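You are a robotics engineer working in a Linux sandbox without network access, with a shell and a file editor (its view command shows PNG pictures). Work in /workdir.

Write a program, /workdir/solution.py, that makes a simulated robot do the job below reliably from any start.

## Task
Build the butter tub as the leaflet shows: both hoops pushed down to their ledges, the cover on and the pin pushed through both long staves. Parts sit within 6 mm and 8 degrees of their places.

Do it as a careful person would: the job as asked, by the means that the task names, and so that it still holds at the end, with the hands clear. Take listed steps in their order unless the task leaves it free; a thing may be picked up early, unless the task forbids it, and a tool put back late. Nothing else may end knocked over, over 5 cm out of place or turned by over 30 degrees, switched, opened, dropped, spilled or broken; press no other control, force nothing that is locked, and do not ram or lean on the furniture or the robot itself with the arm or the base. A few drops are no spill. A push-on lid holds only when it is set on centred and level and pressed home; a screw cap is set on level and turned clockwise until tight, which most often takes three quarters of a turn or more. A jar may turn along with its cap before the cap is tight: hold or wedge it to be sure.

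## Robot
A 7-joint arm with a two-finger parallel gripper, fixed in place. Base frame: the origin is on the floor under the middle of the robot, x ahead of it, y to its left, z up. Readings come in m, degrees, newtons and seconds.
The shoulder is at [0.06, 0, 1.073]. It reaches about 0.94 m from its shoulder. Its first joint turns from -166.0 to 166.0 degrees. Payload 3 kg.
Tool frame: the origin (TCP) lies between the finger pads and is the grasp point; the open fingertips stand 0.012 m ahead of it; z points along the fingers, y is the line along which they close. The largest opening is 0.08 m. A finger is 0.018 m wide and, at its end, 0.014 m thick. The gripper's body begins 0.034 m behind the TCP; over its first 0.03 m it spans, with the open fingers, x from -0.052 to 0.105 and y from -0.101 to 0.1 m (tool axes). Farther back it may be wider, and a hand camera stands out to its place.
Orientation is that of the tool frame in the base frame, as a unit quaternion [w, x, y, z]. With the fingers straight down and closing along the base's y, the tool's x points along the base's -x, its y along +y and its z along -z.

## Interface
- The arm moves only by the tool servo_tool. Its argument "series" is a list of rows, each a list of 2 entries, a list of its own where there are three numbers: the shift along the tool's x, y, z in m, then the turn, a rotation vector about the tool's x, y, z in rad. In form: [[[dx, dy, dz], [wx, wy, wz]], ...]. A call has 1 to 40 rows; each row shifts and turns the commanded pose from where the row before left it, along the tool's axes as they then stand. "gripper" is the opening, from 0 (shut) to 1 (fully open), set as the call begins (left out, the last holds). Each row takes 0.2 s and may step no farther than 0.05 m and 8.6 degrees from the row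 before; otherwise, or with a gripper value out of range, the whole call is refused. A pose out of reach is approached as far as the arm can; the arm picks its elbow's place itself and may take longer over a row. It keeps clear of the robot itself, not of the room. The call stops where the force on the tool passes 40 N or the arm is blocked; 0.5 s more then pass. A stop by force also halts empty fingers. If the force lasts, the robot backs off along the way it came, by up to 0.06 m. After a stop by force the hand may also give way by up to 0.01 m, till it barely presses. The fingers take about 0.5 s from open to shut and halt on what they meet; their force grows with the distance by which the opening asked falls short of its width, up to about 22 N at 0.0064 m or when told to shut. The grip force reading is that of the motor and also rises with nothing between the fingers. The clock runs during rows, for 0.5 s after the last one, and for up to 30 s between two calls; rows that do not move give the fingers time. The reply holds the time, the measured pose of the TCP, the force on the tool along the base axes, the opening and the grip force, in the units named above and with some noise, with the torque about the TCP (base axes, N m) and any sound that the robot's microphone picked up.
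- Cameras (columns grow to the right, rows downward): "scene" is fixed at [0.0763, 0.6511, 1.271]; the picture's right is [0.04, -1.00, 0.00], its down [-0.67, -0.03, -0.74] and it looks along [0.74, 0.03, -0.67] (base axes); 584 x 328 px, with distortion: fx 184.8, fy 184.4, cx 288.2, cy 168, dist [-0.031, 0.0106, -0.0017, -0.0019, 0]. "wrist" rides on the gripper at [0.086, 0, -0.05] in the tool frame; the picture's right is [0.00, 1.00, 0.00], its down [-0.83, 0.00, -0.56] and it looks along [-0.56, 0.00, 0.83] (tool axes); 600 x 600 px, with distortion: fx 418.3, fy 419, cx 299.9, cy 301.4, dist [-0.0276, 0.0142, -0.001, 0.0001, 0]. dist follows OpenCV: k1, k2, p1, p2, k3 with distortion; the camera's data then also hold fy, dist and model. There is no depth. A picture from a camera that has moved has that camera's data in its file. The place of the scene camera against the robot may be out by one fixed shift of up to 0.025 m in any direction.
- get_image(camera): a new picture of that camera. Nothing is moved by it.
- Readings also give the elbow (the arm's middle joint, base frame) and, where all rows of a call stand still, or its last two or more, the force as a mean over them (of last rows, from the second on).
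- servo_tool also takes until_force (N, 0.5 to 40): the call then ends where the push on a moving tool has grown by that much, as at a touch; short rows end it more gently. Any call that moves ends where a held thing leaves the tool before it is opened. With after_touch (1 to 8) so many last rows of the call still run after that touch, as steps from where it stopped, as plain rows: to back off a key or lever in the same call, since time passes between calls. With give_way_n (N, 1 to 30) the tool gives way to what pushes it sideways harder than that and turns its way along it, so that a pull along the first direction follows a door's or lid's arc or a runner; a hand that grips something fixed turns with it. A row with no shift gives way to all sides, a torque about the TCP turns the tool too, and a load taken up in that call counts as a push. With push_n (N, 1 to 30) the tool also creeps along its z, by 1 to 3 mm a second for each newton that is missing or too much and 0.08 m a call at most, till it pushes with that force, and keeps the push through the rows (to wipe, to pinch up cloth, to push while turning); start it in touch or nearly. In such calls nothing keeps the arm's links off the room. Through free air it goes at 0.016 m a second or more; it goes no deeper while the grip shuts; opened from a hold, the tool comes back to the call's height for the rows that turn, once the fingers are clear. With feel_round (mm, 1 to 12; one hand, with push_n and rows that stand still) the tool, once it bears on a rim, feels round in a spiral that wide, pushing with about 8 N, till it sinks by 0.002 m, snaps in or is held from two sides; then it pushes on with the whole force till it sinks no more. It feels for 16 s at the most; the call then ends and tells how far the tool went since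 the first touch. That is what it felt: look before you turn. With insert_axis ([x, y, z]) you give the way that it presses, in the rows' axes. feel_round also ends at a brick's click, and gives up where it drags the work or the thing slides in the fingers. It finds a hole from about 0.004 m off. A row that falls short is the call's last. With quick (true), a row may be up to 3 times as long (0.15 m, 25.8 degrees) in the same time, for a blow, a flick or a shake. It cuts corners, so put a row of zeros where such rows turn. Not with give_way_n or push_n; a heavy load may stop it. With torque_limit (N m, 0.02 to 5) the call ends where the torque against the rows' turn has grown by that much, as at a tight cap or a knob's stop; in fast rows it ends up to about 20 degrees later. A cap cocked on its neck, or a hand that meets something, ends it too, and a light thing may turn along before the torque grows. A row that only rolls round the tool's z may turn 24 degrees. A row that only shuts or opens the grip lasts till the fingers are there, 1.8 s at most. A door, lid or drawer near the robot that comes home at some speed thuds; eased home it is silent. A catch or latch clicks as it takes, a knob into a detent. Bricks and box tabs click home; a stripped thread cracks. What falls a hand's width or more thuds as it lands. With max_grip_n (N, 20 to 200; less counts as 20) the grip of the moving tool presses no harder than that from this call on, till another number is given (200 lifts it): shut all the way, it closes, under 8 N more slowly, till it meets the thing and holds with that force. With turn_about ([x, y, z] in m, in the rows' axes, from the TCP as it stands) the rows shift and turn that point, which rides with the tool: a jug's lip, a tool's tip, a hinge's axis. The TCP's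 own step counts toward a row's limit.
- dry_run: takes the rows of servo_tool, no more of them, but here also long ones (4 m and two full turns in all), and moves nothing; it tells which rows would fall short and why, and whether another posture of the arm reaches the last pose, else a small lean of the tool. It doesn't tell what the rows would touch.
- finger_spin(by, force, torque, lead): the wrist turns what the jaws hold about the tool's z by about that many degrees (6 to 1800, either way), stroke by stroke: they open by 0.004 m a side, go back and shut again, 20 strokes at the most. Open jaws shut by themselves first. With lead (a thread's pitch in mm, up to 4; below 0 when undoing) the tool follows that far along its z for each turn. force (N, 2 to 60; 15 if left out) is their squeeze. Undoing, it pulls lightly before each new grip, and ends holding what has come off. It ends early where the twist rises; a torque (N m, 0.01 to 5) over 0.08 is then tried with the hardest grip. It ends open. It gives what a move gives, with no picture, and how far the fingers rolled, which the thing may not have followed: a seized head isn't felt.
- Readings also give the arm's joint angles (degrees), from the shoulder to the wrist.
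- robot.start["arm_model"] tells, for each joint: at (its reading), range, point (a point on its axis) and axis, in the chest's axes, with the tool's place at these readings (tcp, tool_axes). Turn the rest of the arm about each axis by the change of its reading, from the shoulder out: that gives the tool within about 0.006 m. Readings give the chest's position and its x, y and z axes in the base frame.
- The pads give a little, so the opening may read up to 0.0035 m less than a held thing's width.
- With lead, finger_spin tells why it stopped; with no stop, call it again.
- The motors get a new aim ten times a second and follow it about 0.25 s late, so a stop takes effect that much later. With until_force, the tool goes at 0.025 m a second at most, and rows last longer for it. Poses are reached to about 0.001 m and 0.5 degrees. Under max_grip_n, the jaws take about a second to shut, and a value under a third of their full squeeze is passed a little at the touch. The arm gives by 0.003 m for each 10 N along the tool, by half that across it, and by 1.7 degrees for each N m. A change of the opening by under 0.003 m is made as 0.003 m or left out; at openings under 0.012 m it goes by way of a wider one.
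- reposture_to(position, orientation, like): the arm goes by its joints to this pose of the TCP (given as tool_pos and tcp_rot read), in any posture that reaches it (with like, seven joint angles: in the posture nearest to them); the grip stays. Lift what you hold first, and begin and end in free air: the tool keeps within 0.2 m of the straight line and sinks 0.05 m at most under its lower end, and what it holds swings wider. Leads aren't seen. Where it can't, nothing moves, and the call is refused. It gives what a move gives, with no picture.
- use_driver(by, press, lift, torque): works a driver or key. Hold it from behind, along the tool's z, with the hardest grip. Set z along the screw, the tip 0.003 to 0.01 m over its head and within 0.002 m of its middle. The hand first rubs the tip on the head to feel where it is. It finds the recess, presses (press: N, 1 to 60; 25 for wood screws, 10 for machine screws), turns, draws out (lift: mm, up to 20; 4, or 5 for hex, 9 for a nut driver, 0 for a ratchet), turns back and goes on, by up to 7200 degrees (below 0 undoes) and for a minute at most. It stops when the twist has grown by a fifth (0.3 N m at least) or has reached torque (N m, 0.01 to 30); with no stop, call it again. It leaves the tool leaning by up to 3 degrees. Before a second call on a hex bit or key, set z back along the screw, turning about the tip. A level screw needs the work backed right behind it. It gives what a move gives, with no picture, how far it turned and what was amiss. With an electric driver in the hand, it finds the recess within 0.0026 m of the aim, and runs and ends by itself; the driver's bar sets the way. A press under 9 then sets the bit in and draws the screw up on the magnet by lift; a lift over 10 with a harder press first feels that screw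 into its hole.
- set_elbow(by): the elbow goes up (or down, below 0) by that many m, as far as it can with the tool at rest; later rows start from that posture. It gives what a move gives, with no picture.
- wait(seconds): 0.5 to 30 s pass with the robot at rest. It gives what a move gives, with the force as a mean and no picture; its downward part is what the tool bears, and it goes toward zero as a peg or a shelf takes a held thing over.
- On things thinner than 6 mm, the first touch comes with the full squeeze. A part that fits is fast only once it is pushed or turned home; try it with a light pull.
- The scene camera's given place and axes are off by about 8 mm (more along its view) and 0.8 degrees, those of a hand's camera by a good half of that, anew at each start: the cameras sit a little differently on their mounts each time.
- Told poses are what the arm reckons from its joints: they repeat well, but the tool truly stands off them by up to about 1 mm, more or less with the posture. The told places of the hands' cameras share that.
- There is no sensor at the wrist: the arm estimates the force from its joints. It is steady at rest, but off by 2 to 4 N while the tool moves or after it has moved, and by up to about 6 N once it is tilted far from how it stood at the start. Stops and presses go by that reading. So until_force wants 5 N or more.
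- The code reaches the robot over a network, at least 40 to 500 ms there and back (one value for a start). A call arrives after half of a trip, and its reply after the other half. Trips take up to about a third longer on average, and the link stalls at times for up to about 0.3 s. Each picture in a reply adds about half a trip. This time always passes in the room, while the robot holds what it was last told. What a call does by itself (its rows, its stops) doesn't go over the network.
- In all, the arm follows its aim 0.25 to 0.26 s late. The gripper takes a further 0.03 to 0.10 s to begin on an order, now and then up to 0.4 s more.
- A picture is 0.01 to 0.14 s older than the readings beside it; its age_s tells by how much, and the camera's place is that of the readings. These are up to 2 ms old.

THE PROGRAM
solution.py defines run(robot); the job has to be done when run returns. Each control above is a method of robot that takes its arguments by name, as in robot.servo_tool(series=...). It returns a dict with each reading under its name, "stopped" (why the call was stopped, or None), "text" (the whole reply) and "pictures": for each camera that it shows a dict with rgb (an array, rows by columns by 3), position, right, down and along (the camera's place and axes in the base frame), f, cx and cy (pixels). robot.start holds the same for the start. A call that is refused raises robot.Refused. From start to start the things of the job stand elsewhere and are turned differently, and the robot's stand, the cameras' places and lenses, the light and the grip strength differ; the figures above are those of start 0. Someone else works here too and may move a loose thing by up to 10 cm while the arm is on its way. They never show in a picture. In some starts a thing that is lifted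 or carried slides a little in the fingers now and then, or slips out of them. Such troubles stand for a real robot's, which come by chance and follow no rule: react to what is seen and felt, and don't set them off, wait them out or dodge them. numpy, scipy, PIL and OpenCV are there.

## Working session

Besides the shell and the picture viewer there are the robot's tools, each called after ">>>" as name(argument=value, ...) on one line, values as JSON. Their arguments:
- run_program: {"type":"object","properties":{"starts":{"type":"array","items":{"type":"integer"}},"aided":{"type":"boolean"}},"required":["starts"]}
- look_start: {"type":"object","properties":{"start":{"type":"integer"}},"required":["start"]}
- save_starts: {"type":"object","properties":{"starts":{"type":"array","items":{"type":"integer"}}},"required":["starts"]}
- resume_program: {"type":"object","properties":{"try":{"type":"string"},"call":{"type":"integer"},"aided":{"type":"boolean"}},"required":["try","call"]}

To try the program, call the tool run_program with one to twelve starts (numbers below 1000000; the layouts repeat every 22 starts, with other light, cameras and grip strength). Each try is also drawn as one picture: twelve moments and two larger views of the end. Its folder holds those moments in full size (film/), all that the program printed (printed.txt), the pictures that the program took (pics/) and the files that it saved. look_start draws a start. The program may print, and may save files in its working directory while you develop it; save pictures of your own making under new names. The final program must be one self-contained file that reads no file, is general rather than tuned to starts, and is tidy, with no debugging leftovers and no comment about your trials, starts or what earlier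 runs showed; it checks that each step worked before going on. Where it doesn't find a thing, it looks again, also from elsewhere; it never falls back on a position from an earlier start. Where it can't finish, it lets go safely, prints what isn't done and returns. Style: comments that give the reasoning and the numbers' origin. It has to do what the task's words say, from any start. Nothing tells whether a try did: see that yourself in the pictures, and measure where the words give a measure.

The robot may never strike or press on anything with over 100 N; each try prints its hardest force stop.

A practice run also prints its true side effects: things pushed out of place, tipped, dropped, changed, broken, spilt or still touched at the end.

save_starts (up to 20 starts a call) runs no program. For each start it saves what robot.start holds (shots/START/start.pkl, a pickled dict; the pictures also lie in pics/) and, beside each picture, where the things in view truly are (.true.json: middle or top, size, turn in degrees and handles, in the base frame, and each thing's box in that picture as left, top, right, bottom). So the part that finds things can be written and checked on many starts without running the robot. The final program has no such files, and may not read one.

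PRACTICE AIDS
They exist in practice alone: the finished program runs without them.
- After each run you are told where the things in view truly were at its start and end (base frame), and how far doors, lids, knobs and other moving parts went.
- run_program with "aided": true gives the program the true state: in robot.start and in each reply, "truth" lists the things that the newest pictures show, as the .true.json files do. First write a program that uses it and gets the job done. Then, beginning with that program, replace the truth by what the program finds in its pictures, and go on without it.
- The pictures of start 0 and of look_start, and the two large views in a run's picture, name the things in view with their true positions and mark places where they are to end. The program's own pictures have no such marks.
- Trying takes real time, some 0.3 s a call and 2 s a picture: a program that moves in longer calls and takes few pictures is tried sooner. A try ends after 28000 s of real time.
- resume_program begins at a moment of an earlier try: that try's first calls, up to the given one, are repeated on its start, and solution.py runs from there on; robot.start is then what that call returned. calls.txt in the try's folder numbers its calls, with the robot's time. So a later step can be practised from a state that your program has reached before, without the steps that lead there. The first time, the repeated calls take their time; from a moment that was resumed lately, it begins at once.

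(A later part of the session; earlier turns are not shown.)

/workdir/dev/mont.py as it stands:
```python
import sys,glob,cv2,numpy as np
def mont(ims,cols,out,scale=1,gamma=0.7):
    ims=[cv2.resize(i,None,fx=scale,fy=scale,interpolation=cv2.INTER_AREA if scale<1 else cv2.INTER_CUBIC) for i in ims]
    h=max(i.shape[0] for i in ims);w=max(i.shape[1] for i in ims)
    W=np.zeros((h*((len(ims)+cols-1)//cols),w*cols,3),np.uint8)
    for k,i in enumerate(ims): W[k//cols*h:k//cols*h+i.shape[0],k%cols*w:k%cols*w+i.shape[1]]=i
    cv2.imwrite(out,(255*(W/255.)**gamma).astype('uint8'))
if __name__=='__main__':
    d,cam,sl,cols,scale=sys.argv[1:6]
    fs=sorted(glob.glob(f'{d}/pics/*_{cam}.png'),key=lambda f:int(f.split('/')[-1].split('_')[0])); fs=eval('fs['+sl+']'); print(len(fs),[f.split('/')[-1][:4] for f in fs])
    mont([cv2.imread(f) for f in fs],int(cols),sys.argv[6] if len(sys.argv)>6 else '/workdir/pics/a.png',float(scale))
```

```bash
cd /workdir/dev; cat src/86_hand.py src/90_job.py
```

```text
# ------------------------------------------------------------------ handling the parts


class Hand:
    """Takes, carries, sets down and slides parts. Each step is checked by touch or by sight."""

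    def __init__(self, scene):
        self.scene, self.arm = scene, scene.arm
        self.part = self.grip = self.width = None       # what it holds, and that part's pose in the tool frame

    @property
    def boxes(self):
        held = placed(self.grip, self.part.shape.boxes) if self.part else NO_BOXES
        return np.concatenate([hand_boxes(self.arm.opening), held])

    def go(self, q, goal):
        travel(self.arm, q, goal, self.boxes, self.scene.obstacles(self.part))

    def glance(self, part, views):
        """A last look, for someone may have moved the part meanwhile. Gives the small motion by which its pose changed."""
        scene, view, before = self.scene, self.arm.picture(), part.T
        here = scene.refit(part, [view], (4, 3, 2))
        if here.shown > 150 and (here.score < 0.3 or norm(here.middle - part.middle) > 6 * MM):
            scene.views = []
            raise Trouble(f"the {part.shape.name} seems to have moved")
        part.T = scene.refit(part, views + [view], (3, 2, 2)).T
        scene.views = []
        return part.T @ inv(before)

    def take(self, part, hold, views):
        arm = self.arm
        opening = opening_for(hold.width, PLAY)
        arm.grip(opening)
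        # A symmetric part is from now on reckoned in the turn for which the grasp was planned.
        part.failed, part.T = [inv(hold.T) @ part.T @ T for T in part.failed], hold.T
        goal = hold.T @ hold.grasp
        part.failed.append(hold.grasp)      # till it has been set down well
        self.go(hold.q_empty, shifted(goal, hold.way))
        goal = self.glance(part, views) @ goal
        # Where the bite is small, the fingertips go on till they feel what the part lies on.
        deeper = 2.5 * MM * hold.shallow
        arm.servo(shifted(goal, hold.way))
        if arm.feel(goal, shifted(goal, -deeper * UP)) < deeper + 2.5 * MM:
            arm.grip(0)
            self.width = hold.width
            if self.is_gripping():
                self.part, self.grip = part, inv(arm.T) @ part.T
                return self.lift(hold)
            arm.grip(opening)
        arm.feel(shifted(goal, hold.way), force=15)
        raise Trouble(f"the fingers did not get hold of the {part.shape.name}")

    def is_gripping(self):
        # The pads give by up to 3.5 mm.
        return max(self.width - 5 * MM, 0.35 * self.width) < self.arm.opening < self.width + 2.5 * MM

    def lift(self, hold):
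        """Lift the part free, and see that it still sits well enough in the fingers to be carried."""
        arm, part, start, way, gripped = self.arm, self.part, self.arm.T, hold.laden[-1], self.grip
        if arm.feel(shifted(start, 0.3 * way), force=14) > 4 * MM and self.is_gripping():
            arm.servo(start)
            self.let_go(hold.way)
            raise Trouble(f"the {part.shape.name} is caught on something")
        arm.servo(shifted(start, way), step=0.015)
        if not self.measure():
            arm.feel(start, force=6)
            self.let_go(hold.way)
            self.scene.look_round(part.middle)
            raise Trouble(f"the {part.shape.name} was not to be seen in the fingers")
        if apart(inv(gripped), inv(self.grip))[0] > 6 * MM and point_gaps(arm.T[None, :3, 3], part.boxes).min() > 3 * MM:
            raise Trouble(f"the {part.shape.name} has slid to the ends of the fingers")

    def measure(self):
        """See how the part sits in the fingers, for it may slide or swing. Gives the view, if it shows that."""
        arm, part, view = self.arm, self.part, self.arm.picture(with_fingers=True)
        if not self.is_gripping():
            self.part = None
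            self.scene.forget(part)
            self.let_go(0.03 * UP)
            self.scene.look_round(arm.T[:3, 3], 0.16)
            raise Trouble(f"the {part.shape.name} slipped out of the fingers")
        cover = np.concatenate([placed(arm.T, grown(fingers(arm.opening + MM), -0.5 * MM)), solid(self.scene.built.values())])
        held = held_pose(part.shape, arm.T, self.grip, view, cover)
        if held:
            if part.shape is PIN:       # its roll cannot be seen
                held.T = pose(axes(held.T[:3, 2], (arm.T @ self.grip)[:3, 0]), held.T[:3, 3])
            self.grip, part.T = inv(arm.T) @ held.T, held.T
        return held and view

    def best_drop(self, places):
        """The best hold in which the part, as it sits in the fingers, can be brought to one of the places; or None."""
        arm, obstacles = self.arm, self.scene.obstacles(self.part)
        grasp = Grasps(inv(self.grip)[None], np.array([self.width]), np.zeros(1), np.zeros(1), np.zeros(1, bool))
        for squeeze in (0, 1.5 * MM, 3 * MM):
            ends = drops(self.part.shape, grasp, places, obstacles, squeeze)
            for hold in ends:       # once the hand is there, it had better stay
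                hold.cost -= close_to(shifted(hold.T, hold.laden[-1]), arm.T @ self.grip, 0.03, 15 * DEG)
            for _ in range(6):
                plan = cheapest([ends], obstacles)
                if not plan:
                    break
                if route(arm.q, plan[0].q_laden, self.boxes, obstacles) is not None:
                    return plan[0]
                ends.remove(plan[0])
        return None

    def bring(self, places):
        """Carry the part to where the way into the best of the places begins; gives the hold and a view from there.

        If it has slid on the way, the hand may have to stand otherwise, so that is planned anew.
        """
        for allowed in (2, 2, 4, 5):
            grip, hold = self.grip, self.best_drop(places)
            if not hold:
                break
            try:
                self.go(hold.q_laden, shifted(hold.T @ hold.grasp, hold.laden[-1]))
            finally:
                view = self.measure()
            if not view:
                break
            if close_to(grip, self.grip, allowed * MM, allowed * DEG):
                return hold, view
        raise Trouble(f"held as it is, the {self.part.shape.name} cannot be put there")

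    def put(self, places):
        """Set the part down in one of the places, and let go once it is felt to rest there. Gives the place."""
        arm, part = self.arm, self.part
        # If it catches on an edge, it tries a little to each side.
        for aside in ((0, 0), (0, 0), (1.5, 0), (-1.5, 0), (0, 1.5), (0, -1.5)):
            hold, view = self.bring(places)
            place, places = hold.place, [hold.place]
            if place.frame is self.scene.board:
                self.scene.refit_board([view], self.in_front())
            elif not self.sees_tub(view):
                raise Trouble("the tub is not where it was")
            if self.enter(place, pose(p=(*np.multiply(aside, MM), 0)) @ inv(place.T) @ hold.T):
                part.T, part.failed, part.slides = arm.T @ self.grip, [], []
                self.let_go(hold.way)
                return place
        self.scene.misses.append(places[0].T[:3, 3])
        raise Trouble(f"the {part.shape.name} does not go in")

    def in_front(self):
        """The boxes of the fingers and the held part, which hide some of the camera's view."""
        self.part.T = self.arm.T @ self.grip
        return grown(np.concatenate([placed(self.arm.T, fingers(self.arm.opening)), self.part.boxes]), MM)

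    def sees_tub(self, view):
        return self.scene.refit_tub([view], self.in_front())

    def enter(self, place, local):
        """Lead the held part to this pose in the place's frame. If it does not get there, lead it out again and give False."""
        arm, back = self.arm, unit(place.entry[0])
        offsets, passed, start = place.entry[::-1] + [np.zeros(3)], [arm.aim], place.frame.middle
        for leg in list(zip(offsets, offsets[1:])) if place.watched else [offsets]:
            last, grip = leg[-1] is offsets[-1], self.grip
            way = [shifted(place.T @ local @ inv(grip), offset) for offset in leg]
            arm.feel(*way, shifted(way[-1], -last * place.beyond * back), force=place.force if last else 6, step=0.004)
            passed += way
            off = arm.T[:3, 3] - way[-1][:3, 3]
            if dot(off, back) > place.slack or norm(np.cross(off, back)) > 3 * MM or not self.is_gripping():
                break
            view = place.watched and self.measure()
            if view and not (self.sees_tub(view) and dot(start - place.frame.middle, back) < 3 * MM
                             and close_to(grip, self.grip, 5 * MM, 4 * DEG)):
                break
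        else:
            return True
        arm.feel(*[T for T in passed[:0:-1] if dot(T[:3, 3] - arm.T[:3, 3], back) > -MM], passed[0], force=15)
        return False

    def put_anyhow(self):
        """However the part may hang, lower it over the roomiest spot in reach till it touches, and let go."""
        arm, scene = self.arm, self.scene
        x, y = np.meshgrid(np.arange(-0.36, 0.37, 0.03), np.arange(-0.15, 0.06, 0.03))
        spots = apply(scene.board.T, np.c_[x.ravel(), y.ravel(), 0 * x.ravel()])
        tall = boxes_of(p for p in scene.parts(self.part) if p is scene.tub or p.middle[2] > scene.floor + 0.05)
        low = np.concatenate([scene.board.boxes[1:], boxes_of(scene.parts(self.part, scene.board))])
        merit = (np.minimum(point_gaps(spots, np.concatenate([scene.clutter, tall])).min(1), 0.2)
                 + np.minimum(point_gaps(spots, low).min(1), 0.1)
                 - np.maximum(0, out_from_shoulder(spots) - 0.62) - 0.1 * norm(spots - arm.T[:3, 3], axis=1))
        spot = spots[merit.argmax()]
        above = pose(axes(-UP, arm.T[:3, 0] - arm.T[:3, 2]), spot + 0.2 * UP)
        try:
            options = np.concatenate([postures(above @ pose(rot(2, a * DEG)))[:1] for a in range(0, 360, 45)])
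            q = options[np.abs(options - arm.q).max(1).argmin()]
            self.go(q, tool_pose(q))
        finally:
            arm.feel(shifted(arm.T, (spot[2] + 0.012 - arm.T[2, 3]) * UP), force=6)
            scene.forget(self.part)
            self.let_go(0.06 * UP)
        scene.look_round(spot)

    def let_go(self, way):
        self.arm.grip(opening_for(self.width, RELEASE))
        self.part = None
        self.arm.feel(shifted(self.arm.aim, way), force=15)

    def withdraw(self):
        """End with an empty hand, clear of the work."""
        if self.part:
            self.put_anyhow()
        if self.scene.board:
            self.scene.rise()

    def straighten(self, stave, place):
        """Close the fingers round the top of a leaning stave, where that top belongs."""
        arm, play = self.arm, 0.013
        grasps = grasps_of(stave.shape)
        grasps = grasps[(grasps.width < 9 * MM) & (grasps.T[:, 2, 2] < -0.97)]
        obstacles = self.scene.obstacles(stave)
        plan = cheapest([holds(place.T, grasps, play, [MM * UP], obstacles)], obstacles)
        if plan:
            goal, self.width = place.T @ plan[0].grasp, plan[0].width
            arm.grip(opening_for(self.width, play))
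            self.go(plan[0].q_empty, shifted(goal, plan[0].way))
            if arm.feel(goal) < 2.5 * MM:
                arm.grip(0)
                stave.T = place.T
            self.let_go(plan[0].way)

    def push_hoop(self, shape, sides):
        """Push a hoop down from one of these sides. Gives how far over its ledge it stays, or None if there is no way."""
        arm, found = self.arm, pushing_way(self.scene, shape, sides)
        if not found:
            return None
        q, above, home = found
        arm.grip(0)
        self.go(q, above)
        arm.feel(shifted(home, -7 * MM * UP), force=10, step=0.004)
        height = arm.T[2, 3] - home[2, 3] + 1.5 * MM        # the pads and the ledge give by that much
        arm.servo(above)
        return height

    def slide(self, move, views):
        """Press the shut fingertips on a lying part, whose pads grip better than wood on wood, and slide it."""
        arm, part = self.arm, move.part
        part.slides.append(move.end)
        found = finger_path(self.scene, part, move.motion)
        if not found:
            raise Trouble(f"the fingers cannot get at the {part.shape.name} to slide it")
        q, path = found
        arm.grip(0)
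        self.go(q, shifted(path[0], 0.04 * UP))
        self.glance(part, views)
        arm.feel(shifted(path[0], -7 * MM * UP), force=6, step=0.004)
        height = arm.T[2, 3] - path[0, 2, 3]
        if abs(height) < 6 * MM:
            if move.sinks:
                arm.servo(rest=3, push_n=8)
                arm.servo(*shifted(path[1:], height * UP), step=0.003, turn=2 * DEG, push_n=8)
            else:
                # The arm gives by 3 mm for each 10 N, so this presses with about 8 N.
                arm.servo(shifted(path[0], (height - 2 * MM) * UP))
                arm.feel(*shifted(path[1:], (height - 2 * MM) * UP), force=15)
        arm.aim = arm.T
        done = norm((arm.T[:3, 3] - path[-1, :3, 3])[:2]) < 0.01
        part.T = move.end if done else pose(arm.T[:3, :3], np.r_[arm.T[:2, 3], path[0, 2, 3]]) @ inv(path[0]) @ part.T
        arm.servo(shifted(arm.T, 0.04 * UP))


def held_pose(shape, tool, grip, view, cover):
    """The held part as fitted to one view, from its last grip and from ways in which it may have slipped; or None."""
    def attempt(T, reaches):
        return rate(fit(Part(shape, T), [view], cover, reaches, LOOSE / 4), [view], cover)

    def slipped(swings, tilts, shifts):
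        return np.array([tool @ pose(rot(1, swing * DEG) @ rot(0, tilt * DEG), (x * MM, 0, z * MM)) @ grip
                         for swing, tilt, (x, z) in product(swings, tilts, shifts)])

    def likeliest(guesses, count):
        i = np.flatnonzero(shape.crease)[::2]
        along = shape.along[i] @ np.swapaxes(guesses[:, :3, :3], 1, 2)
        value, shown = view.evidence(apply(guesses, shape.points[i]), along, view.broad_edges())
        merit = np.minimum(value, 1).sum(1) / (shown.sum(1) + 0.3 * len(i))
        return [attempt(T, (8, 5, 3, 2, 2)) for T in guesses[np.argsort(-merit)[:count]]]

    def best(fits, least):
        # The part has to lie between the pads.
        fits = [f for f in fits if f.score > least and point_gaps(apply(tool, [0.008 * UP]), f.boxes).min() < 0.011]
        return likeliest_fit(fits, tool @ grip)

    close = [attempt(tool @ grip, reaches) for reaches in ((4, 3, 2, 2), (12, 8, 5, 3, 2, 2))]
    if not best(close, 0.66):
        down = -tool[2, [0, 2]]
        shifts = [d * down + step for d in range(0, 25, 3) for step in ((0, 0), (3, 0), (-3, 0), (0, 3), (0, -3))]
        close += likeliest(slipped(range(-9, 10, 3), range(-8, 9, 2), shifts), 20)
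    ticks = np.arange(-15, 16, 3)
    return (best(close, 0.55) or best(likeliest(slipped(np.arange(-90, 91, 2.5), [0], list(product(ticks, ticks))), 15), 0.6)
            or best(close, 0.45) or best([f for f in close if apart(f.T, tool @ grip)[0] < 2 * MM], 0.3))
# ------------------------------------------------------------------ the job


class Job:
    def __init__(self, robot):
        self.arm = Arm(robot)
        self.scene = Scene(self.arm)
        self.hand = Hand(self.scene)

    def make(self, move, goals):
        """Make a planned move from what a close look shows. Gives the place that the part went to, if it was carried."""
        scene, hand, part = self.scene, self.hand, move.part
        views = scene.check(part)
        if move.plan is None:
            hand.slide(move, views)
            scene.check(part)
            return None
        place = move.plan[1].place
        places = [goal for goal in goals if goal.name == place.name] or [place]
        move = carry(scene, part, places)
        if not move:
            raise Trouble(f"seen closely, the {part.shape.name} cannot be taken as planned")
        hand.take(part, move.plan[0], views)
        return hand.put(places)

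    def at_a_loss(self, shape):
        """With no move to make, look closely at the parts of this kind, for they may be false finds, and then everywhere."""
        for part in [p for p in self.scene.loose if p.shape is shape]:
            part.failed, part.slides = part.failed[-1:], part.slides[-1:]
            self.scene.check(part)
        self.scene.look_everywhere()
        raise Trouble(f"no {shape.name} can be taken")

    def recover(self):
        """After a trouble, what the hand holds is put somewhere safe, and the tub is looked at anew."""
        scene, hand = self.scene, self.hand
        if not hand.part:
            return
        for choose in (stations, lying_places):
            if hand.part:
                places = choose(scene, hand.part)
                for place in places:
                    place.cost += 10 * norm(place.T[:3, 3] - hand.part.middle)
                with reported():
                    hand.put(places)
        if hand.part:
            hand.put_anyhow()
        self.check_tub()

    def check_tub(self):
        """Look whether the staves stand in their places; in doubt, look again from all sides."""
        scene = self.scene
        scene.sort_out()
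        views = scene.look_into_tub()
        doubtful = scene.review_tub(views, 0.3) and LIGHT_HOOP not in scene.built
        if doubtful or not all(scene.update(scene.built[shape], views) for shape in (COVER, PIN) if shape in scene.built):
            scene.look_round(scene.tub.middle)
        scene.sort_out()

    def straighten_staves(self):
        """A stave that leans inward by over 2.5 degrees is in its neighbour's way, so it is set upright."""
        scene = self.scene
        for k, stave in scene.built.items():
            place = groove_place(scene, k, 0.7)
            if apply(inv(place.T) @ stave.T, stave.shape.height * UP)[0] < -0.045 * stave.shape.height:
                self.hand.straighten(stave, place)

    def next_stave(self):
        """One move toward the next stave of the leaflet: the two long ones, those at the back, those in front.

        Of the short ones, those beside a long one come first, while their other side is still free.
        """
        scene = self.scene
        empty = [k for k in (0, 5, 1, 4, 2, 3, 6, 9, 7, 8) if k not in scene.built]
        shape = stave_for(empty[0])
        goals = [place for k in (empty[:1] if shape is SHORT else empty) if stave_for(k) is shape
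                 for place in groove_places(scene, k)]
        move = (not scene.built and clearing_move(scene)) or next_move(scene, shape, goals)
        place = self.make(move or self.at_a_loss(shape), goals)
        if place and place.name is not None:
            self.check_tub()
            self.straighten_staves()

    def fit_part(self, shape):
        """One move toward putting a hoop, the cover or the pin on the tub."""
        scene = self.scene
        if shape is PIN:
            scene.look_at_holes()
        goals = final_places(scene, shape)
        if self.make(next_move(scene, shape, goals) or self.at_a_loss(shape), goals) in goals:
            self.check_tub()

    def push_hoop(self, shape):
        """A hoop that is pushed on one side locks, so it is pushed from four sides in turn, till it is felt on its ledge on all."""
        scene, heights = self.scene, []
        for sides in 3 * [(234, 252, 270), (54, 72, 90), (306, 288, 270), (126, 108, 90)]:
            heights.append(self.hand.push_hoop(shape, sides))
            felt = [height for height in heights[-4:] if height is not None]
            if len(heights) >= 4 and felt and max(felt) < 2.5 * MM:
                break
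        else:
            raise Trouble(f"the {shape.name} does not go down to its ledge")
        if max(felt) < -4 * MM:
            scene.forget(scene.built[shape])
            scene.look_round(scene.tub.middle)
            raise Trouble(f"the {shape.name} is not on the tub")
        scene.pushed.add(shape)
        for k in range(10):
            scene.built[k].T = groove_place(scene, k, HOOPED_LEAN).T
        self.check_tub()

    def steps_left(self):
        """What the leaflet still asks for, in its order: the words for each step and the way to get on with it."""
        scene = self.scene
        steps = [("finding the parts", scene.survey, self.scene.surveyed),
                 ("the staves", self.next_stave, all(k in scene.built for k in range(10)))]
        for shape in HOOPS + (COVER, PIN):
            steps.append((f"putting the {shape.name} on", partial(self.fit_part, shape), shape in scene.built))
            if shape in HOOPS:
                steps.append((f"pushing the {shape.name} down", partial(self.push_hoop, shape), shape in scene.pushed))
        return [(words, step) for words, step, done in steps if not done]

    def build(self):
        """The job takes some 30 moves. It is given up after 200, or after 25 without progress."""
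        best, idle = np.inf, 0
        for _ in range(200):
            left = self.steps_left()
            still = len(left) - len(self.scene.built)
            best, idle = min(best, still), (idle + 1) * (still >= best)
            if not left or idle > 25:
                break
            with reported():
                left[0][1]()
            with reported():
                self.recover()


@contextmanager
def reported():
    """Whatever goes wrong in a step is told, and the job goes on from a new look."""
    try:
        yield
    except Exception as trouble:
        print(f"{type(trouble).__name__}: {trouble}.")


def run(robot):
    job = Job(robot)
    job.build()
    with reported():
        job.hand.withdraw()
    left = [words for words, _ in job.steps_left()]
    print(f"Not done: {', '.join(left)}." if left else "The tub is built.")
```

```bash
cd /workdir/dev; cat src/70_scene.py
```

```text
# ------------------------------------------------------------------ what stands where

KIT = {LONG: 2, SHORT: 8, LIGHT_HOOP: 1, DARK_HOOP: 1, COVER: 1, PIN: 1}
STAVES, HOOPS = (LONG, SHORT), (LIGHT_HOOP, DARK_HOOP)
HOOPED_LEAN = -0.7      # degrees; a hoop draws the staves in till their joints are shut


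def stave_for(k):
    """The kind of stave that belongs in the k-th of the ten places round the tub."""
    return SHORT if k % 5 else LONG


def below(z):
    return np.array([box((-2000, 2000), (-2000, 2000), (z / MM - 300, z / MM))])


def out_from_shoulder(points):
    return norm((points - SHOULDER)[..., :2], axis=-1)


class Scene:
    """The parts as last seen, and the ways to look at them."""

    def __init__(self, arm):
        self.arm = arm
        self.tub = self.board = self.leaflet = None
        self.surveyed = False
        self.loose = []             # parts that lie about
        self.built = {}             # parts in their places, by the place's name
        self.pushed = set()         # the kinds of hoop that were felt on their ledges
        self.strays = np.zeros((0, 2, 3))       # edges of whatever else stands up from the table
        self.phantoms = []          # finds that close looks did not bear out
        self.misses = []            # where a part would not go down
        self.rounds = 0             # how often it has looked round again
        self.views = []             # pictures taken since the hand last touched anything
        # Till the table is known, the hand keeps above the height at which it started.
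        self.unknown = below(min(arm.T[2, 3] - 0.04, SHOULDER[2] - 0.06))

    @property
    def floor(self):
        return self.tub.T[2, 3] - BOARD_THICKNESS

    @property
    def clutter(self):
        return np.concatenate([NO_BOXES] + [post(line, self.floor) for line in self.strays])

    def parts(self, *without):
        fixtures = [p for p in (self.tub, self.board, self.leaflet) if p]
        return [p for p in fixtures + self.loose + list(self.built.values()) if p not in without]

    def obstacles(self, *without):
        table = below(self.floor) if self.board else NO_BOXES
        return np.concatenate([ROBOT_BULK, table, self.unknown, self.clutter, boxes_of(self.parts(*without))])

    def missing(self, shape):
        return KIT[shape] - sum(p.shape is shape for p in self.parts())

    def on_board(self, *point):
        return apply(self.board.T, point)

    def look(self, eye, target, rolls=None):
        view = look(self.arm, eye, target, self.obstacles(), rolls)
        if view:
            self.views.append(view)
        return view

    def find_tub(self):
        """Sweep the hand camera round from on high till it shows the tub's bottom."""
        tub = spot_tub(self.arm.picture())
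        self.arm.servo(shifted(self.arm.T, max(0.03, SHOULDER[2] + 0.02 - self.arm.T[2, 3]) * UP))
        for reach, azimuth in [(r, a * DEG) for r in (0.55, 0.35, 0.75) for a in (20, 60, 100, -20, -60, -100)]:
            if tub.score > 0.55:
                break
            way = level_dir(azimuth)
            view = self.look(SHOULDER + 0.75 * reach * way + 0.16 * UP, SHOULDER + reach * way - 0.35 * UP)
            tub = spot_tub(view) if view else tub
        if tub.score <= 0.55:
            raise Trouble("the tub's bottom is not to be seen")
        self.tub = tub

    def find_board(self):
        """See the tub from several sides, which gives a first calibration; then find the board."""
        tub = self.tub
        # The leaflet on its stand is the tallest thing near the work, at 0.26 m.
        self.unknown = below(tub.T[2, 3] + 0.265)
        inward = heading(SHOULDER - tub.middle) + 0.4 * np.sin(2 * self.rounds)
        sightings = []
        for side, lean, roll in ((0, 0.17, 0), (75, 0.15, 70), (-75, 0.15, -70), (0, 0.01, 130), (0, 0.06, -130)):
            eye = tub.middle + lean * level_dir(inward + side * DEG) + 0.35 * UP
            view = self.look(eye, tub.middle, (roll + np.array([0, -25, 25, -50, 50])) * DEG)
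            own = view and spot_tub(view)
            if own and own.score > 0.5 and norm(own.middle - tub.middle) < 0.15:
                own.T = nearest_turn(own.T, (sightings[0][2] if sightings else own).T, 36 * DEG)
                sightings.append((0, view, own))
        if len(sightings) < 3:
            self.rounds += 1
            raise Trouble("the tub's bottom is not to be seen from enough sides")
        tub.T = sightings[0][2].T
        calibrate(self.arm.calibration, [tub], sightings)
        self.views = [view for _, view, _ in sightings]
        self.board = find_board(tub, self.views)
        if not self.board:
            self.rounds += 1
            raise Trouble("the board is not to be seen")
        tub.T = nearest_turn(tub.T, self.board.T, 36 * DEG)

    def recalibrate(self, views):
        """Many views of the racks and the tub fix the camera's place to a few tenths of a millimetre."""
        for reaches in ((10, 7, 4, 2), (7, 4, 2), (5, 3, 2)):
            parts = [self.tub, self.board]
            sightings = [(k, view, rate(fit(Part(p.shape, p.T), [view], reaches=reaches, stiffness=LOOSE / 4), [view]))
                         for k, p in enumerate(parts) for view in views]
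            calibrate(self.arm.calibration, parts, [s for s in sightings if s[2].score > 0.3])

    def scan(self, stations):
        """Look from each station; each later round stands 0.04 m off to another side."""
        aside = 0.04 * level_dir(2.4 * self.rounds) * (self.rounds > 0)
        for eye, target in stations:
            self.look(self.on_board(*eye) + aside, self.on_board(*target))

    def survey(self):
        """Look over the whole board and find the kit's parts and all that stands about."""
        self.find_tub()
        self.find_board()
        self.scan(RIGHT_STATIONS)
        self.recalibrate(self.views)
        self.leaflet = find_leaflet(space_lines(self.views, self.floor, self.floor + 0.3)[0], self.board)
        if self.leaflet:
            self.unknown = below(self.floor + 0.2)      # a long stave may stand anywhere
        self.scan(STAVE_STATIONS)
        self.recalibrate(self.views)
        self.search(self.views)
        self.comb()
        self.unknown, self.surveyed = NO_BOXES, True

    def comb(self):
        """The hand could run into a stave that stands unseen, so missing ones are sought first, most where odd edges show."""
        spots = [self.on_board(x, y, 0) for x, y in product((-0.47, -0.33, -0.19, -0.05), (-0.13, 0.05))]
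        while spots and any(self.missing(shape) > 0 for shape in STAVES):
            hints = np.concatenate([self.strays.reshape(-1, 3), [part.middle for part in self.parts()]])
            spots.sort(key=lambda spot: np.exp(-(norm((hints - spot)[:, :2], axis=1) / 0.1) ** 2).sum())
            self.look_round(spots.pop(), 0.16)

    def search(self, views):
        """Find the missing parts in these views; what else stands up in them is kept as clutter."""
        lines, votes = space_lines(views, self.floor - 4 * MM, self.floor + 0.3)
        near = (np.abs(apply(inv(self.board.T), lines.mean(1))[:, :2] - (-0.05, 0)) < (0.7, 0.35)).all(1)
        lines, votes = lines[near], votes[near]
        for shape, x in product((LIGHT_HOOP, DARK_HOOP, COVER), (0.3, -0.3)):
            if self.missing(shape):
                self.adopt([find_flat(shape, views, self.parts(), self.on_board(x, 0, 0), 0.38, self.floor)])
        wanted = self.missing(LONG) + self.missing(SHORT)
        if wanted > 0:
            x, y = np.meshgrid(np.arange(-0.66, 0.36, 0.003), np.arange(-0.26, 0.26, 0.003))
            grid = np.float32(apply(self.board.T, np.dstack([x, y, 0 * x])))
            self.adopt(find_staves(lines, views, self.parts(), self.floor, grid, wanted))
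        if self.missing(PIN):
            self.adopt(find_pins(views, self.parts(), self.on_board(0, 0, 0), 0.62, self.floor))
        odd = (votes >= 3) & (lines[..., 2].max(1) > self.floor + 0.025) & unexplained(lines, self.parts(), 6 * MM)
        unseen = sum(view.shows(self.strays.mean(1)) for view in views) < 4
        self.strays = np.concatenate([lines[odd], self.strays[unseen & unexplained(self.strays, self.parts(), 6 * MM)]])

    def adopt(self, finds):
        """Take finds for parts of the kit. One that has proved false before has to be very clear."""
        for part in filter(None, finds):
            refuted = any(p.shape is part.shape and norm(p.middle - part.middle) < 0.015 for p in self.phantoms)
            if (part.shape in STAVES or self.missing(part.shape)) and (part.score > 0.55 or not refuted):
                self.loose.append(part)

    def review(self, views):
        """Bring the known parts up to date with these views, forget those that have gone, and seek the missing."""
        self.refit_board(showing(views, self.on_board(-0.265, -0.065, 0), 4))
        near = showing(views, self.tub.middle + 0.1 * UP, 7)
        if len(near) > 2:
            for k in self.review_tub(near, 0.2):
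                if LIGHT_HOOP not in self.built:        # staves within a hoop cannot go anywhere
                    self.forget(self.built[k])
        for part in self.loose + [self.built[shape] for shape in (COVER, PIN) if shape in self.built]:
            near = showing(views, part.middle, 6)
            if len(near) > 2 and not self.update(part, near, 0.36):
                self.forget(part)
        if len(views) > 2 and any(self.missing(shape) for shape in KIT):
            self.search(views)
        self.sort_out()

    def review_tub(self, views, least):
        """Refit the tub, its staves and its hoops; gives the places of the staves that the views do not bear out."""
        found, doubtful = self.refit_tub(views), []
        for k in (0, 5) if COVER in self.built else range(10):
            shape, stave = stave_for(k), self.built.get(k)
            if stave or self.missing(shape):
                cover = near_boxes(self.tub, views, solid(self.parts(stave)))
                fits = [rate(fit(Part(self.crown(k), groove_place(self, k, lean).T), views, cover, (5, 3, 2), SLIDING), views, cover)
                        for lean in ([HOOPED_LEAN] if self.pushed else (0, 2, -2, -4, -6, -8))]
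                # An empty place scores about 0.1, a stave 0.4 to 0.8. Most staves stand upright.
                crown = max(fits, key=lambda f: f.score + 0.1 * (f is fits[0]))
                if crown.score > (least if stave else 0.4):
                    self.built[k] = stave = stave or Part(shape, crown.T)
                    stave.T, stave.score = crown.T, crown.score
                elif stave and crown.shown > 150:
                    doubtful.append(k)
        for shape in self.pushed:
            hoop = self.built[shape]
            hoop.T = self.tub.T @ pose(p=HOME[shape] * UP)
            hoop.T = self.refit(hoop, views, (3, 2), SLIDING).T
        if not self.refit_tub(views) and not found:
            raise Trouble("the tub is not to be seen")
        return doubtful

    def sort_out(self):
        """Parts that have come to their places count as built, and those that have left them as loose."""
        others = self.loose + [self.built.pop(shape) for shape in (COVER, PIN) if shape in self.built]
        self.loose = []
        for part in others:
            name = place_of(self, part)
            if name is None or name in self.built:
                self.loose.append(part)
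            else:
                self.built[name] = part

    def forget(self, part):
        self.loose = [p for p in self.loose if p is not part]
        self.built = {name: p for name, p in self.built.items() if p is not part}

    def rise(self):
        """Go up out of the work, and keep above it: a long stave may stand anywhere now."""
        self.views = []
        if self.arm.T[2, 3] < self.floor + 0.2:
            self.arm.feel(shifted(self.arm.T, (self.floor + 0.22 - self.arm.T[2, 3]) * UP), force=12, step=0.02)
        self.unknown = below(self.floor + 0.2)

    def look_round(self, point, wide=0.13):
        """Look at a place from all sides, from above anything that may stand there now."""
        self.rise()
        middle = np.r_[point[:2], self.floor + 0.02]
        start = heading(self.arm.T[:3, 3] - middle)
        for k in range(7):
            way = level_dir(start + k * 2 * np.pi / 7)
            self.look(middle + wide * way + 0.31 * UP, middle + 0.25 * wide * way)
        self.review(self.views)
        self.unknown = NO_BOXES

    def look_into_tub(self):
        """Three pictures from above, which show the tops of all the staves; once there are hoops, more from the side."""
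        top = self.tub.T[:3, 3] + SHORT_TOP * UP
        start, wide = heading(self.arm.T[:3, 3] - top), 0.14 if self.pushed else 0.09
        eyes = [top + wide * level_dir(start + k * 120 * DEG) + 0.21 * UP for k in range(3)]
        return list(filter(None, (self.look(eye, top - 0.02 * UP) for eye in eyes)))

    def look_at_holes(self):
        """Fit the long staves to pictures from where the pin comes, which show both holes."""
        holes = apply(self.tub.T, HOLE_HEIGHT * UP)
        eyes = [holes + self.tub.T[:3, :3] @ (0.15 * level_dir(a * DEG) + 0.09 * UP) for a in (-30, 0, 30)]
        views = list(filter(None, (self.look(eye, holes) for eye in eyes)))
        if len(views) > 1:
            self.review_tub(views, 0.3)
            for k in (0, 5):
                stave = self.built[k]
                crown = fit(Part(self.crown(k), stave.T), views, solid(self.parts(stave)), (4, 3, 2, 2), LEVEL)
                stave.T = crown.T if norm(crown.middle - stave.middle) < 2.5 * MM else stave.T

    def look_everywhere(self):
        self.rise()
        self.rounds += 1
        self.scan(RIGHT_STATIONS + STAVE_STATIONS)
        self.review(self.views)
        self.unknown = NO_BOXES

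    def inspect(self, part, count=2, distance=0.22):
        """Take close pictures of a part from sides that show much of it and lie well apart."""
        ways = np.array([np.cos(e) * level_dir(a) + np.sin(e) * UP
                         for e in (48 * DEG, 68 * DEG) for a in np.arange(10) * 36 * DEG])
        eyes = part.middle + distance * ways
        points, cover = apply(part.T, part.shape.points[::4]), boxes_of(self.parts(part, self.board, self.tub))
        merit = np.array([1 - hidden(eye, points, cover).mean() for eye in eyes])
        merit += 0.4 * np.abs(ways @ part.T[:3, 0]) * (part.shape in STAVES) - 8 * np.maximum(0, out_from_shoulder(eyes) - 0.7)
        views = []
        for _ in range(count + 3):
            spread = np.min([angle_between(ways, v.eye - part.middle) for v in views] + [np.full(len(ways), 45 * DEG)], 0)
            k = np.argmax(merit + 1.5 * spread - 0.4 * norm(eyes - self.arm.T[:3, 3], axis=1))
            merit[k] = -np.inf
            views += filter(None, [self.look(eyes[k], part.middle)])
            if len(views) == count:
                break
        return views

    def refit(self, part, views, reaches=(5, 3, 2, 2), stiffness=LOOSE):
        """A copy of the part fitted to the views, with the other parts in the way."""
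        cover = near_boxes(part, views, solid(self.parts(part)))
        return rate(fit(Part(part.shape, part.T), views, cover, reaches, stiffness), views, cover)

    def stand_under(self, shape, T):
        """The height of what an upright stave stands on. Its steps look alike, so pictures alone may miss it by 3 mm."""
        foot = T[:3, 3]
        if shape not in STAVES or T[2, 2] < np.cos(8 * DEG):
            return None
        in_tub = norm((foot - self.tub.T[:3, 3])[:2]) < 0.07
        height = self.floor + BOARD_THICKNESS * within(apply(inv(self.board.T), foot), BOARD_AREA) + GROOVE_FLOOR * in_tub
        return height if abs(foot[2] - height) < 7 * MM else None

    def update(self, part, views, least=0.42):
        """Fit a part anew from where it was; False if the views do not bear it out there or close by."""
        cover = near_boxes(part, views, solid(self.parts(part)))

        def attempt(T, reaches):
            stand = self.stand_under(part.shape, T)
            if stand is None:
                return rate(fit(Part(part.shape, T), views, cover, reaches), views, cover)
            return rate(fit(Part(part.shape, shifted(T, (stand - T[2, 3]) * UP)), views, cover, reaches, STANDING), views, cover)

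        fits = [attempt(part.T, (3, 2, 2)), attempt(part.T, (10, 7, 4, 3, 2, 2))]
        if max(f.score for f in fits) < 0.66:
            steps = [d * MM * axis for axis in part.T[:3, :3].T for d in (-7, 7)]
            steps += [d * MM * part.T[:3, 0 if part.shape is COVER else 2] for d in (-28, -16, 16, 28)]
            fits += ([settle_pin(part.T, views, cover)] if part.shape is PIN
                     else [attempt(shifted(part.T, step), (8, 5, 3, 2, 2)) for step in steps])
        best = likeliest_fit(fits, part.T)
        if part.shape in STAVES and part in self.loose and len(views) > 1:
            turned = best_turn(best, views, cover)
            best = turned if turned.gain > 1.1 * best.gain else best
        if best.score > least:
            part.T, part.score = best.T, best.score
        # A part that the others hide cannot be said to have gone.
        return best.score > least or fits[0].shown < 60 * len(views)

    def crown(self, k):
        return crown_shape(stave_for(k), tuple(side for side in (-1, 1) if (k + side) % 10 not in self.built))

    def whole_tub(self):
        """The tub's bottom and what shows of the parts on it, as one part. A hoop counts once it is down."""
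        own = inv(self.tub.T)
        parts = {name: p for name, p in self.built.items() if name not in HOOPS or name in self.pushed}
        edges = [carried(own @ p.T, (self.crown(name) if p.shape in STAVES else p.shape).edges) for name, p in parts.items()
                 if p.shape is not SHORT or COVER not in parts]
        return Part(Shape("tub", edges + [BOTTOM.edges], BOTTOM.boxes, placed(own, solid([self.tub, *parts.values()]))), self.tub.T)

    def refit_tub(self, views, cover=NO_BOXES):
        """The tub slides on the board at a nudge, and what is built on it goes along. False if it is not found.

        A single view cannot tell how it is turned; with several it is sought farther off as well.
        """
        whole = self.whole_tub()
        cover = np.concatenate([cover, near_boxes(whole, views, solid(self.loose))])

        def attempt(T):
            stiffness = SLIDING * [1, 1, 1, 1, 1, 1 if len(views) > 1 else 1e4]
            return rate(fit(Part(whole.shape, T), views, cover, (5, 4, 3, 2, 2), stiffness), views, cover)

        tub = attempt(whole.T)
        if tub.shown < 400:
            return True
        if tub.score < 0.3 and len(views) > 1:
            tub = max([tub] + [attempt(T) for T in slid_poses(whole, views, 0.12, 32 * DEG)], key=lambda p: p.score)
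        if not self.built:      # the floor's ten flats look alike
            tub.T = nearest_turn(tub.T, self.board.T, 36 * DEG)
        self.tub.score = tub.score
        if tub.score < 0.22 or (len(views) == 1 and norm(tub.middle - whole.middle) > 3 * MM):
            return False
        for part in self.built.values():
            part.T = tub.T @ inv(self.tub.T) @ part.T
        self.tub.T = tub.T
        return True

    def refit_board(self, views, cover=NO_BOXES):
        """The board, too, may be pushed along with all that lies on it. It is known by its racks."""
        board, cover = self.board, np.concatenate([cover, solid(self.parts(self.board))])

        def attempt(T, reaches=(8, 5, 3, 2, 2)):
            return rate(fit(Part(RACKS, T), views, cover, reaches, SLIDING), views, cover)

        unmoved = attempt(board.T, ())
        if unmoved.shown < 800 or unmoved.score > 0.5:
            return
        racks = attempt(board.T)
        if racks.score < 0.45:      # by less than half the slots' spacing, since they look alike
            racks = max([racks] + [attempt(T) for T in slid_poses(unmoved, views, 0.026, 3 * DEG)], key=lambda p: p.gain)
        if racks.score > max(0.45, unmoved.score + 0.15) and norm(racks.middle - unmoved.middle) > 2 * MM:
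            motion = racks.T @ inv(board.T)
            for part in [p for p in self.parts(self.leaflet) if within(apply(inv(board.T), p.middle), BOARD_AREA)]:
                part.T = motion @ part.T

    def check(self, part):
        """Look closely at a part, unless that has just been done; if it has gone, look for it."""
        close = [v for v in self.views if norm(v.eye - part.middle) < 0.28 and angle_between(v.T[:3, 2], part.middle - v.eye) < 15 * DEG]
        views = close if len(close) > 1 else self.inspect(part)
        self.refit_board(views)
        if len(views) > 1 and self.update(part, views):
            part.doubts = 0
            return views
        part.doubts += 1
        if part.doubts > 1:
            self.forget(part)
            self.phantoms.append(part)
        self.look_round(part.middle)
        raise Trouble(f"the {part.shape.name} was not where it had been seen")


def post(line, floor):
    """A box from the table up to a line in space."""
    way = (line[1] - line[0]) * [1, 1, 0]
    half = norm(way) / 2 / MM + 3
    return placed(pose(rot(2, heading(way)), (*line.mean(0)[:2], floor)),
                  np.array([box((-half, half), (-3, 3), (0, (line[:, 2].max() - floor) / MM + 2))]))


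# Eye and target in the board's frame. These show the leaflet's stand and what lies right of the tub.
RIGHT_STATIONS = ([((x, -0.08, 0.39), (0.9 * x, 0.16, 0.03)) for x in (0.0, 0.15, 0.3, 0.45)]
                  + [((x, -0.2, 0.36), (0.9 * x + 0.05, -0.1, 0)) for x in (0.55, 0.42)]
                  + [((x, -0.26, 0.37), (x + 0.03, -0.08, 0)) for x in (0.28, 0.12)])
# Slanting views from the front and along the racks, which show standing
# staves, and views from above. Neighbours are some 0.13 m apart, so that each place is in five or more of them.
STAVE_STATIONS = ([((x, -0.34, 0.31), (x - 0.02, -0.06, 0.02)) for x in (0.0, -0.14, -0.28, -0.42)]
                  + [((-0.58, -0.22, 0.33), (-0.42, -0.06, 0.02))]
                  + [((x, -0.1, 0.37), (x - 0.03, -0.04, 0)) for x in (-0.52, -0.39, -0.26, -0.13)]
                  + [((-0.06, 0.0, 0.3), (-0.28, 0.0, 0.02))]
                  + [((x, 0.06, 0.35), (x - 0.03, 0.05, 0)) for x in (-0.18, -0.31, -0.44)]
                  + [((-0.5, 0.0, 0.31), (-0.26, 0.0, 0.02))])
```

```bash
cd /workdir/dev; cat lib.py; cat ex/full.py; cat t4.py; ls ../runs/034_start0 | head -50; cat log.sh
```

```text
import glob,json,os,sys,time,pickle
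os.environ.setdefault('OMP_NUM_THREADS','1'); os.environ.setdefault('OPENBLAS_NUM_THREADS','1')
for _f in sorted(glob.glob('/workdir/dev/src/*.py')):
    exec(compile(open(_f).read(),_f,'exec'))
from mont import mont
np.set_printoptions(precision=4,suppress=True,linewidth=170)
SCANS=['007_start0','007_start7']+['008_start%d'%s for s in (111,112,113,114,115,119,120,121,123,128)]
def load(run,mount=None,opening=0.08,only=None):
    mount=mount or Calibration(); out=[]; qs={}
    if os.path.exists(f'/workdir/runs/{run}/q.txt'):
        m=picmap(run); qs={m[c]:(np.array(q)*DEG,g) for c,q,g in map(json.loads,open(f'/workdir/runs/{run}/q.txt')) if c in m}
    for f in sorted(glob.glob(f'/workdir/runs/{run}/pics/*_wrist.png'),key=lambda f:int(f.split('/')[-1].split('_')[0])):
        name=int(f.split('/')[-1].split('_')[0])
        if only is not None and name not in only: continue
        p=json.load(open(f[:-4]+'.json')); p['rgb']=cv2.imread(f)[...,::-1].copy()
        if name in qs: q,g=qs[name]
        else:
            q=postures(pose(Rotation.from_matrix(np.column_stack([p[k] for k in ("right","down","along")])).as_matrix(),p['position'])@inv(CAMERA)); q=q[0] if len(q) else np.zeros(7); g=opening
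        v=View(p,mount,q,opening and g); v.name=name; out.append(v)
    return out
def views(run,cal,a,b):
    m=picmap(run); return load(run,cal,only=[m[c] for c in m if a<=c<=b])
def truth(run): return json.load(open(f'/workdir/runs/{run}/truth.json'))
COLS=[(0,255,255),(255,255,0),(255,0,255),(0,255,0),(0,0,255),(255,128,0),(0,128,255),(255,255,255),(128,255,128),(255,128,128)]
def draw(view,parts,scale=1,centre=None,half=None,lines=(),cover=True,labels=False):
    if centre is None: o=np.zeros(2); size=view.size
    else: o=view.pixels(np.asarray(centre,float))-half; size=np.array([2*half,2*half])
    M=np.array([[scale,0,-o[0]*scale],[0,scale,-o[1]*scale]],float)
    im=cv2.warpAffine(view.rgb[...,::-1].copy(),M,tuple(int(x) for x in size*scale),flags=cv2.INTER_CUBIC)
    def seg(a,b,c):
        a,b=[np.clip((view.pixels(x)-o)*scale*16,-1e6,1e6).astype(int) for x in (a,b)]
        for p,q in zip(a,b): cv2.line(im,tuple(p.tolist()),tuple(q.tolist()),c,1,cv2.LINE_AA,4)
    for k,p in enumerate(parts):
        i=seen(p,view,boxes_of([q for q in parts if q is not p and q.shape not in (BOARD,BOTTOM)]) if cover else NO_BOXES); s=p.shape
        d=s.along[i]*s.length[i,None]*0.3
        seg(apply(p.T,s.points[i]-d),apply(p.T,s.points[i]+d),COLS[k%10])
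        if labels:
            u=(view.pixels(p.middle)-o)*scale
            if np.abs(u).max()<1e4: cv2.putText(im,str(k),(int(u[0]),int(u[1])),0,0.5,COLS[k%10],2)
    if len(lines): seg(lines[:,0],lines[:,1],(0,0,255))
    return im
def scan(r):
    off,tubT,bT,k=pickle.load(open(f'/workdir/runs/{r}/cal.pkl','rb')); m=Calibration(); m.mount=off
    return load(r,m)[k:],Part(BOTTOM,tubT),Part(BOARD,bT)
def tcentre(p): return apply(p.T,(0.007,0,p.shape.height/2))
def compare(staves,T,verbose=True):
    T=[x for x in T if x['name'].endswith('stave')]; used=set(); out=[]
    for k,p in enumerate(staves):
        d=[norm(tcentre(p)-x['centre']) for x in T]; j=int(np.argmin(d)); x=T[j]
        tilt=np.degrees(np.arccos(p.T[2,2])); yaw=heading(p.T[:3,0])/DEG
        ok=d[j]<0.004 and x['name']==p.shape.name and abs(tilt-x['tilt'])<2.5
        if ok: used.add(j)
        out.append(f"{k}:{'ok' if ok else 'BAD'} {p.shape.name[0]} s{p.score:.2f} l{getattr(p,'lead',0):.2f} d{d[j]*1e3:.1f} t{tilt:.0f}/{x['tilt']}"+(f" g{p.gain:.0f} b{p.face[0]:.2f} c{p.face[1][0]:.0f},{p.face[1][1]/p.face[1][0]:.2f},{p.face[1][2]/p.face[1][0]:.2f}" if hasattr(p,'face') else ''))
    if verbose: print('  ',' | '.join(out if verbose==2 else [o for o,p in zip(out,staves) if 'BAD' in o or p.score<0.62]))
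    miss=[x for j,x in enumerate(T) if j not in used]
    print('   missed',[(x['name'][0],x['centre'],x['tilt']) for x in miss])
SH={s.name:s for s in (SHORT,LONG,LIGHT_HOOP,DARK_HOOP,COVER,PIN,BOTTOM,BOARD)}
def ref(r): return [Part(SH[n],T) for n,T in pickle.load(open(f'/workdir/runs/{r}/ref.pkl','rb'))]
def residuals(items,key):
    """items: (part, view, cover). key(point mm, along)->group; prints the shift of each group in the part's frame"""
    G={}
    for p,v,cov in items:
        f=matches(p,v,cov,3)
        if not f: continue
        i,P,n,off,cl,_=f; g=pull(v,P,n)@p.T[:3,:3]
        for k,gg,o,c in zip(i,g,off,cl):
            kk=key(p.shape.points[k]*1e3,p.shape.along[k])
            if kk is not None: G.setdefault(kk,[]).append(np.r_[gg,o,c])
    for k in sorted(G):
        A=np.array(G[k]); st,H=robust_step(A[:,:3]*1e-3,A[:,3],A[:,4],np.ones(3)*1,0.7)
        print(k,len(A),'clear %.2f'%A[:,4].mean(),st.round(2),'res %.2f'%np.median(np.abs(A[:,:3]*1e-3@st-A[:,3])[A[:,4]>0.5]) if (A[:,4]>0.5).any() else '')
def planim(b,lines=(),boxes=NO_BOXES,title='',k=430):
    im=np.full((int(.85*k),int(1.4*k),3),255,np.uint8); Bi=inv(b.T)
    px=lambda P:(np.c_[(P[:,0]+.7)*k,(0.55-P[:,1])*k]).astype(np.int32)
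    col=lambda z:tuple(int(c) for c in cv2.applyColorMap(np.uint8([[np.clip(z/0.27*255+15,0,255)]]),cv2.COLORMAP_JET)[0,0])
    for tips in sorted(corners(boxes),key=lambda t:t[:,2].max()):
        X=apply(Bi,tips); cv2.polylines(im,[cv2.convexHull(px(X))],True,col(X[:,2].max()),1)
    for l in lines:
        X=apply(Bi,l); u=px(X); cv2.line(im,tuple(u[0].tolist()),tuple(u[1].tolist()),col(X[:,2].mean()),1,cv2.LINE_AA)
    u=px(apply(Bi,SHOULDER[None]))[0]; cv2.circle(im,tuple(u.tolist()),int(.79*k),(200,200,200))
    cv2.putText(im,title,(5,15),0,0.5,(0,0,0)); cv2.rectangle(im,(0,0),(im.shape[1]-1,im.shape[0]-1),(0,0,0)); return im
exec(compile(open('/workdir/dev/devkit.py').read(),'devkit','exec'))
def cp(run,n):
    return restore(f'/workdir/runs/{run}/cp_{n}.pkl',None)
def picmap(run):
    calls=[int(l.split()[0]) for l in open(f'/workdir/runs/{run}/calls.txt') if 'get_image' in l]
    names=sorted(int(f.split('/')[-1].split('_')[0]) for f in glob.glob(f'/workdir/runs/{run}/pics/*_wrist.png'))
    names=[n for n in names if n>0]
    return dict(zip(calls[::-1],names[::-1]))
def pic(run,n,mount,opening=0.008):
    return load(run,mount,opening,only=[picmap(run)[n]])[0]
_run = run
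_print = print
_notes = []
def print(*a, **k):
    with open('trace.txt', 'a') as f: _print(*a, **k, file=f)
    s = ' '.join(map(str, a))
    if any(w in s for w in ('Trouble', 'BUG', 'ENTER', 'STOP', 'BOARD', 'Not done', 'is built')): _notes.append(s.strip()[:100])
def run(robot):
    robot = Counted(robot); trace(robot)
    _run(robot)
    _print('\n'.join(_notes[-14:]))
from lib import *
run='034_start0'
Q={c:(np.array(q)*DEG,g) for c,q,g in map(json.loads,open(f'/workdir/runs/{run}/q.txt'))}
job=cp(run,720); sc=job.scene; cal=job.arm.calibration
ims=[draw(pic(run,n,cal,None),[sc.board]) for n in (734,740,744)]
mont(ims,3,'/workdir/pics/a.png',1,1)
st=[p for p in sc.loose if p.shape is SHORT][0]
for n in (577,740,744,788):
    q,g=Q[n]; obs=sc.obstacles(st)
    B=np.concatenate([placed(tool_pose(q),hand_boxes(g)),link_boxes(q)])
    G=np.array([gaps(B,o[None],0.05) for o in obs]); j,i=np.unravel_index(G.argmin(),G.shape)
    print(n,tool_pose(q)[:3,3],tool_pose(q)[:3,2],'room',G.min(),'box',i,'obs',j,clears_pole(q),chain(q)[1],chain(q)[2])
calls.txt
cp_111.pkl
cp_148.pkl
cp_185.pkl
cp_223.pkl
cp_260.pkl
cp_285.pkl
cp_323.pkl
cp_348.pkl
cp_383.pkl
cp_413.pkl
cp_451.pkl
cp_476.pkl
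cp_511.pkl
cp_538.pkl
cp_559.pkl
cp_614.pkl
cp_641.pkl
cp_695.pkl
cp_704.pkl
cp_720.pkl
cp_768.pkl
cp_775.pkl
cp_791.pkl
cp_86.pkl
film
film.png
pics
printed.txt
q.txt
solution.py
trace.txt
truth.txt
#!/bin/bash
# log.sh RUN [pattern]
f=/workdir/runs/$1/trace.txt; [ -f $f ] || f=/workdir/runs/$1/printed.txt
grep -v '^checkpoint' $f | sed 's/stopped in row.*changed.*/touch/' | cut -c1-${W:-140} | grep -E "${2:-.}"
```

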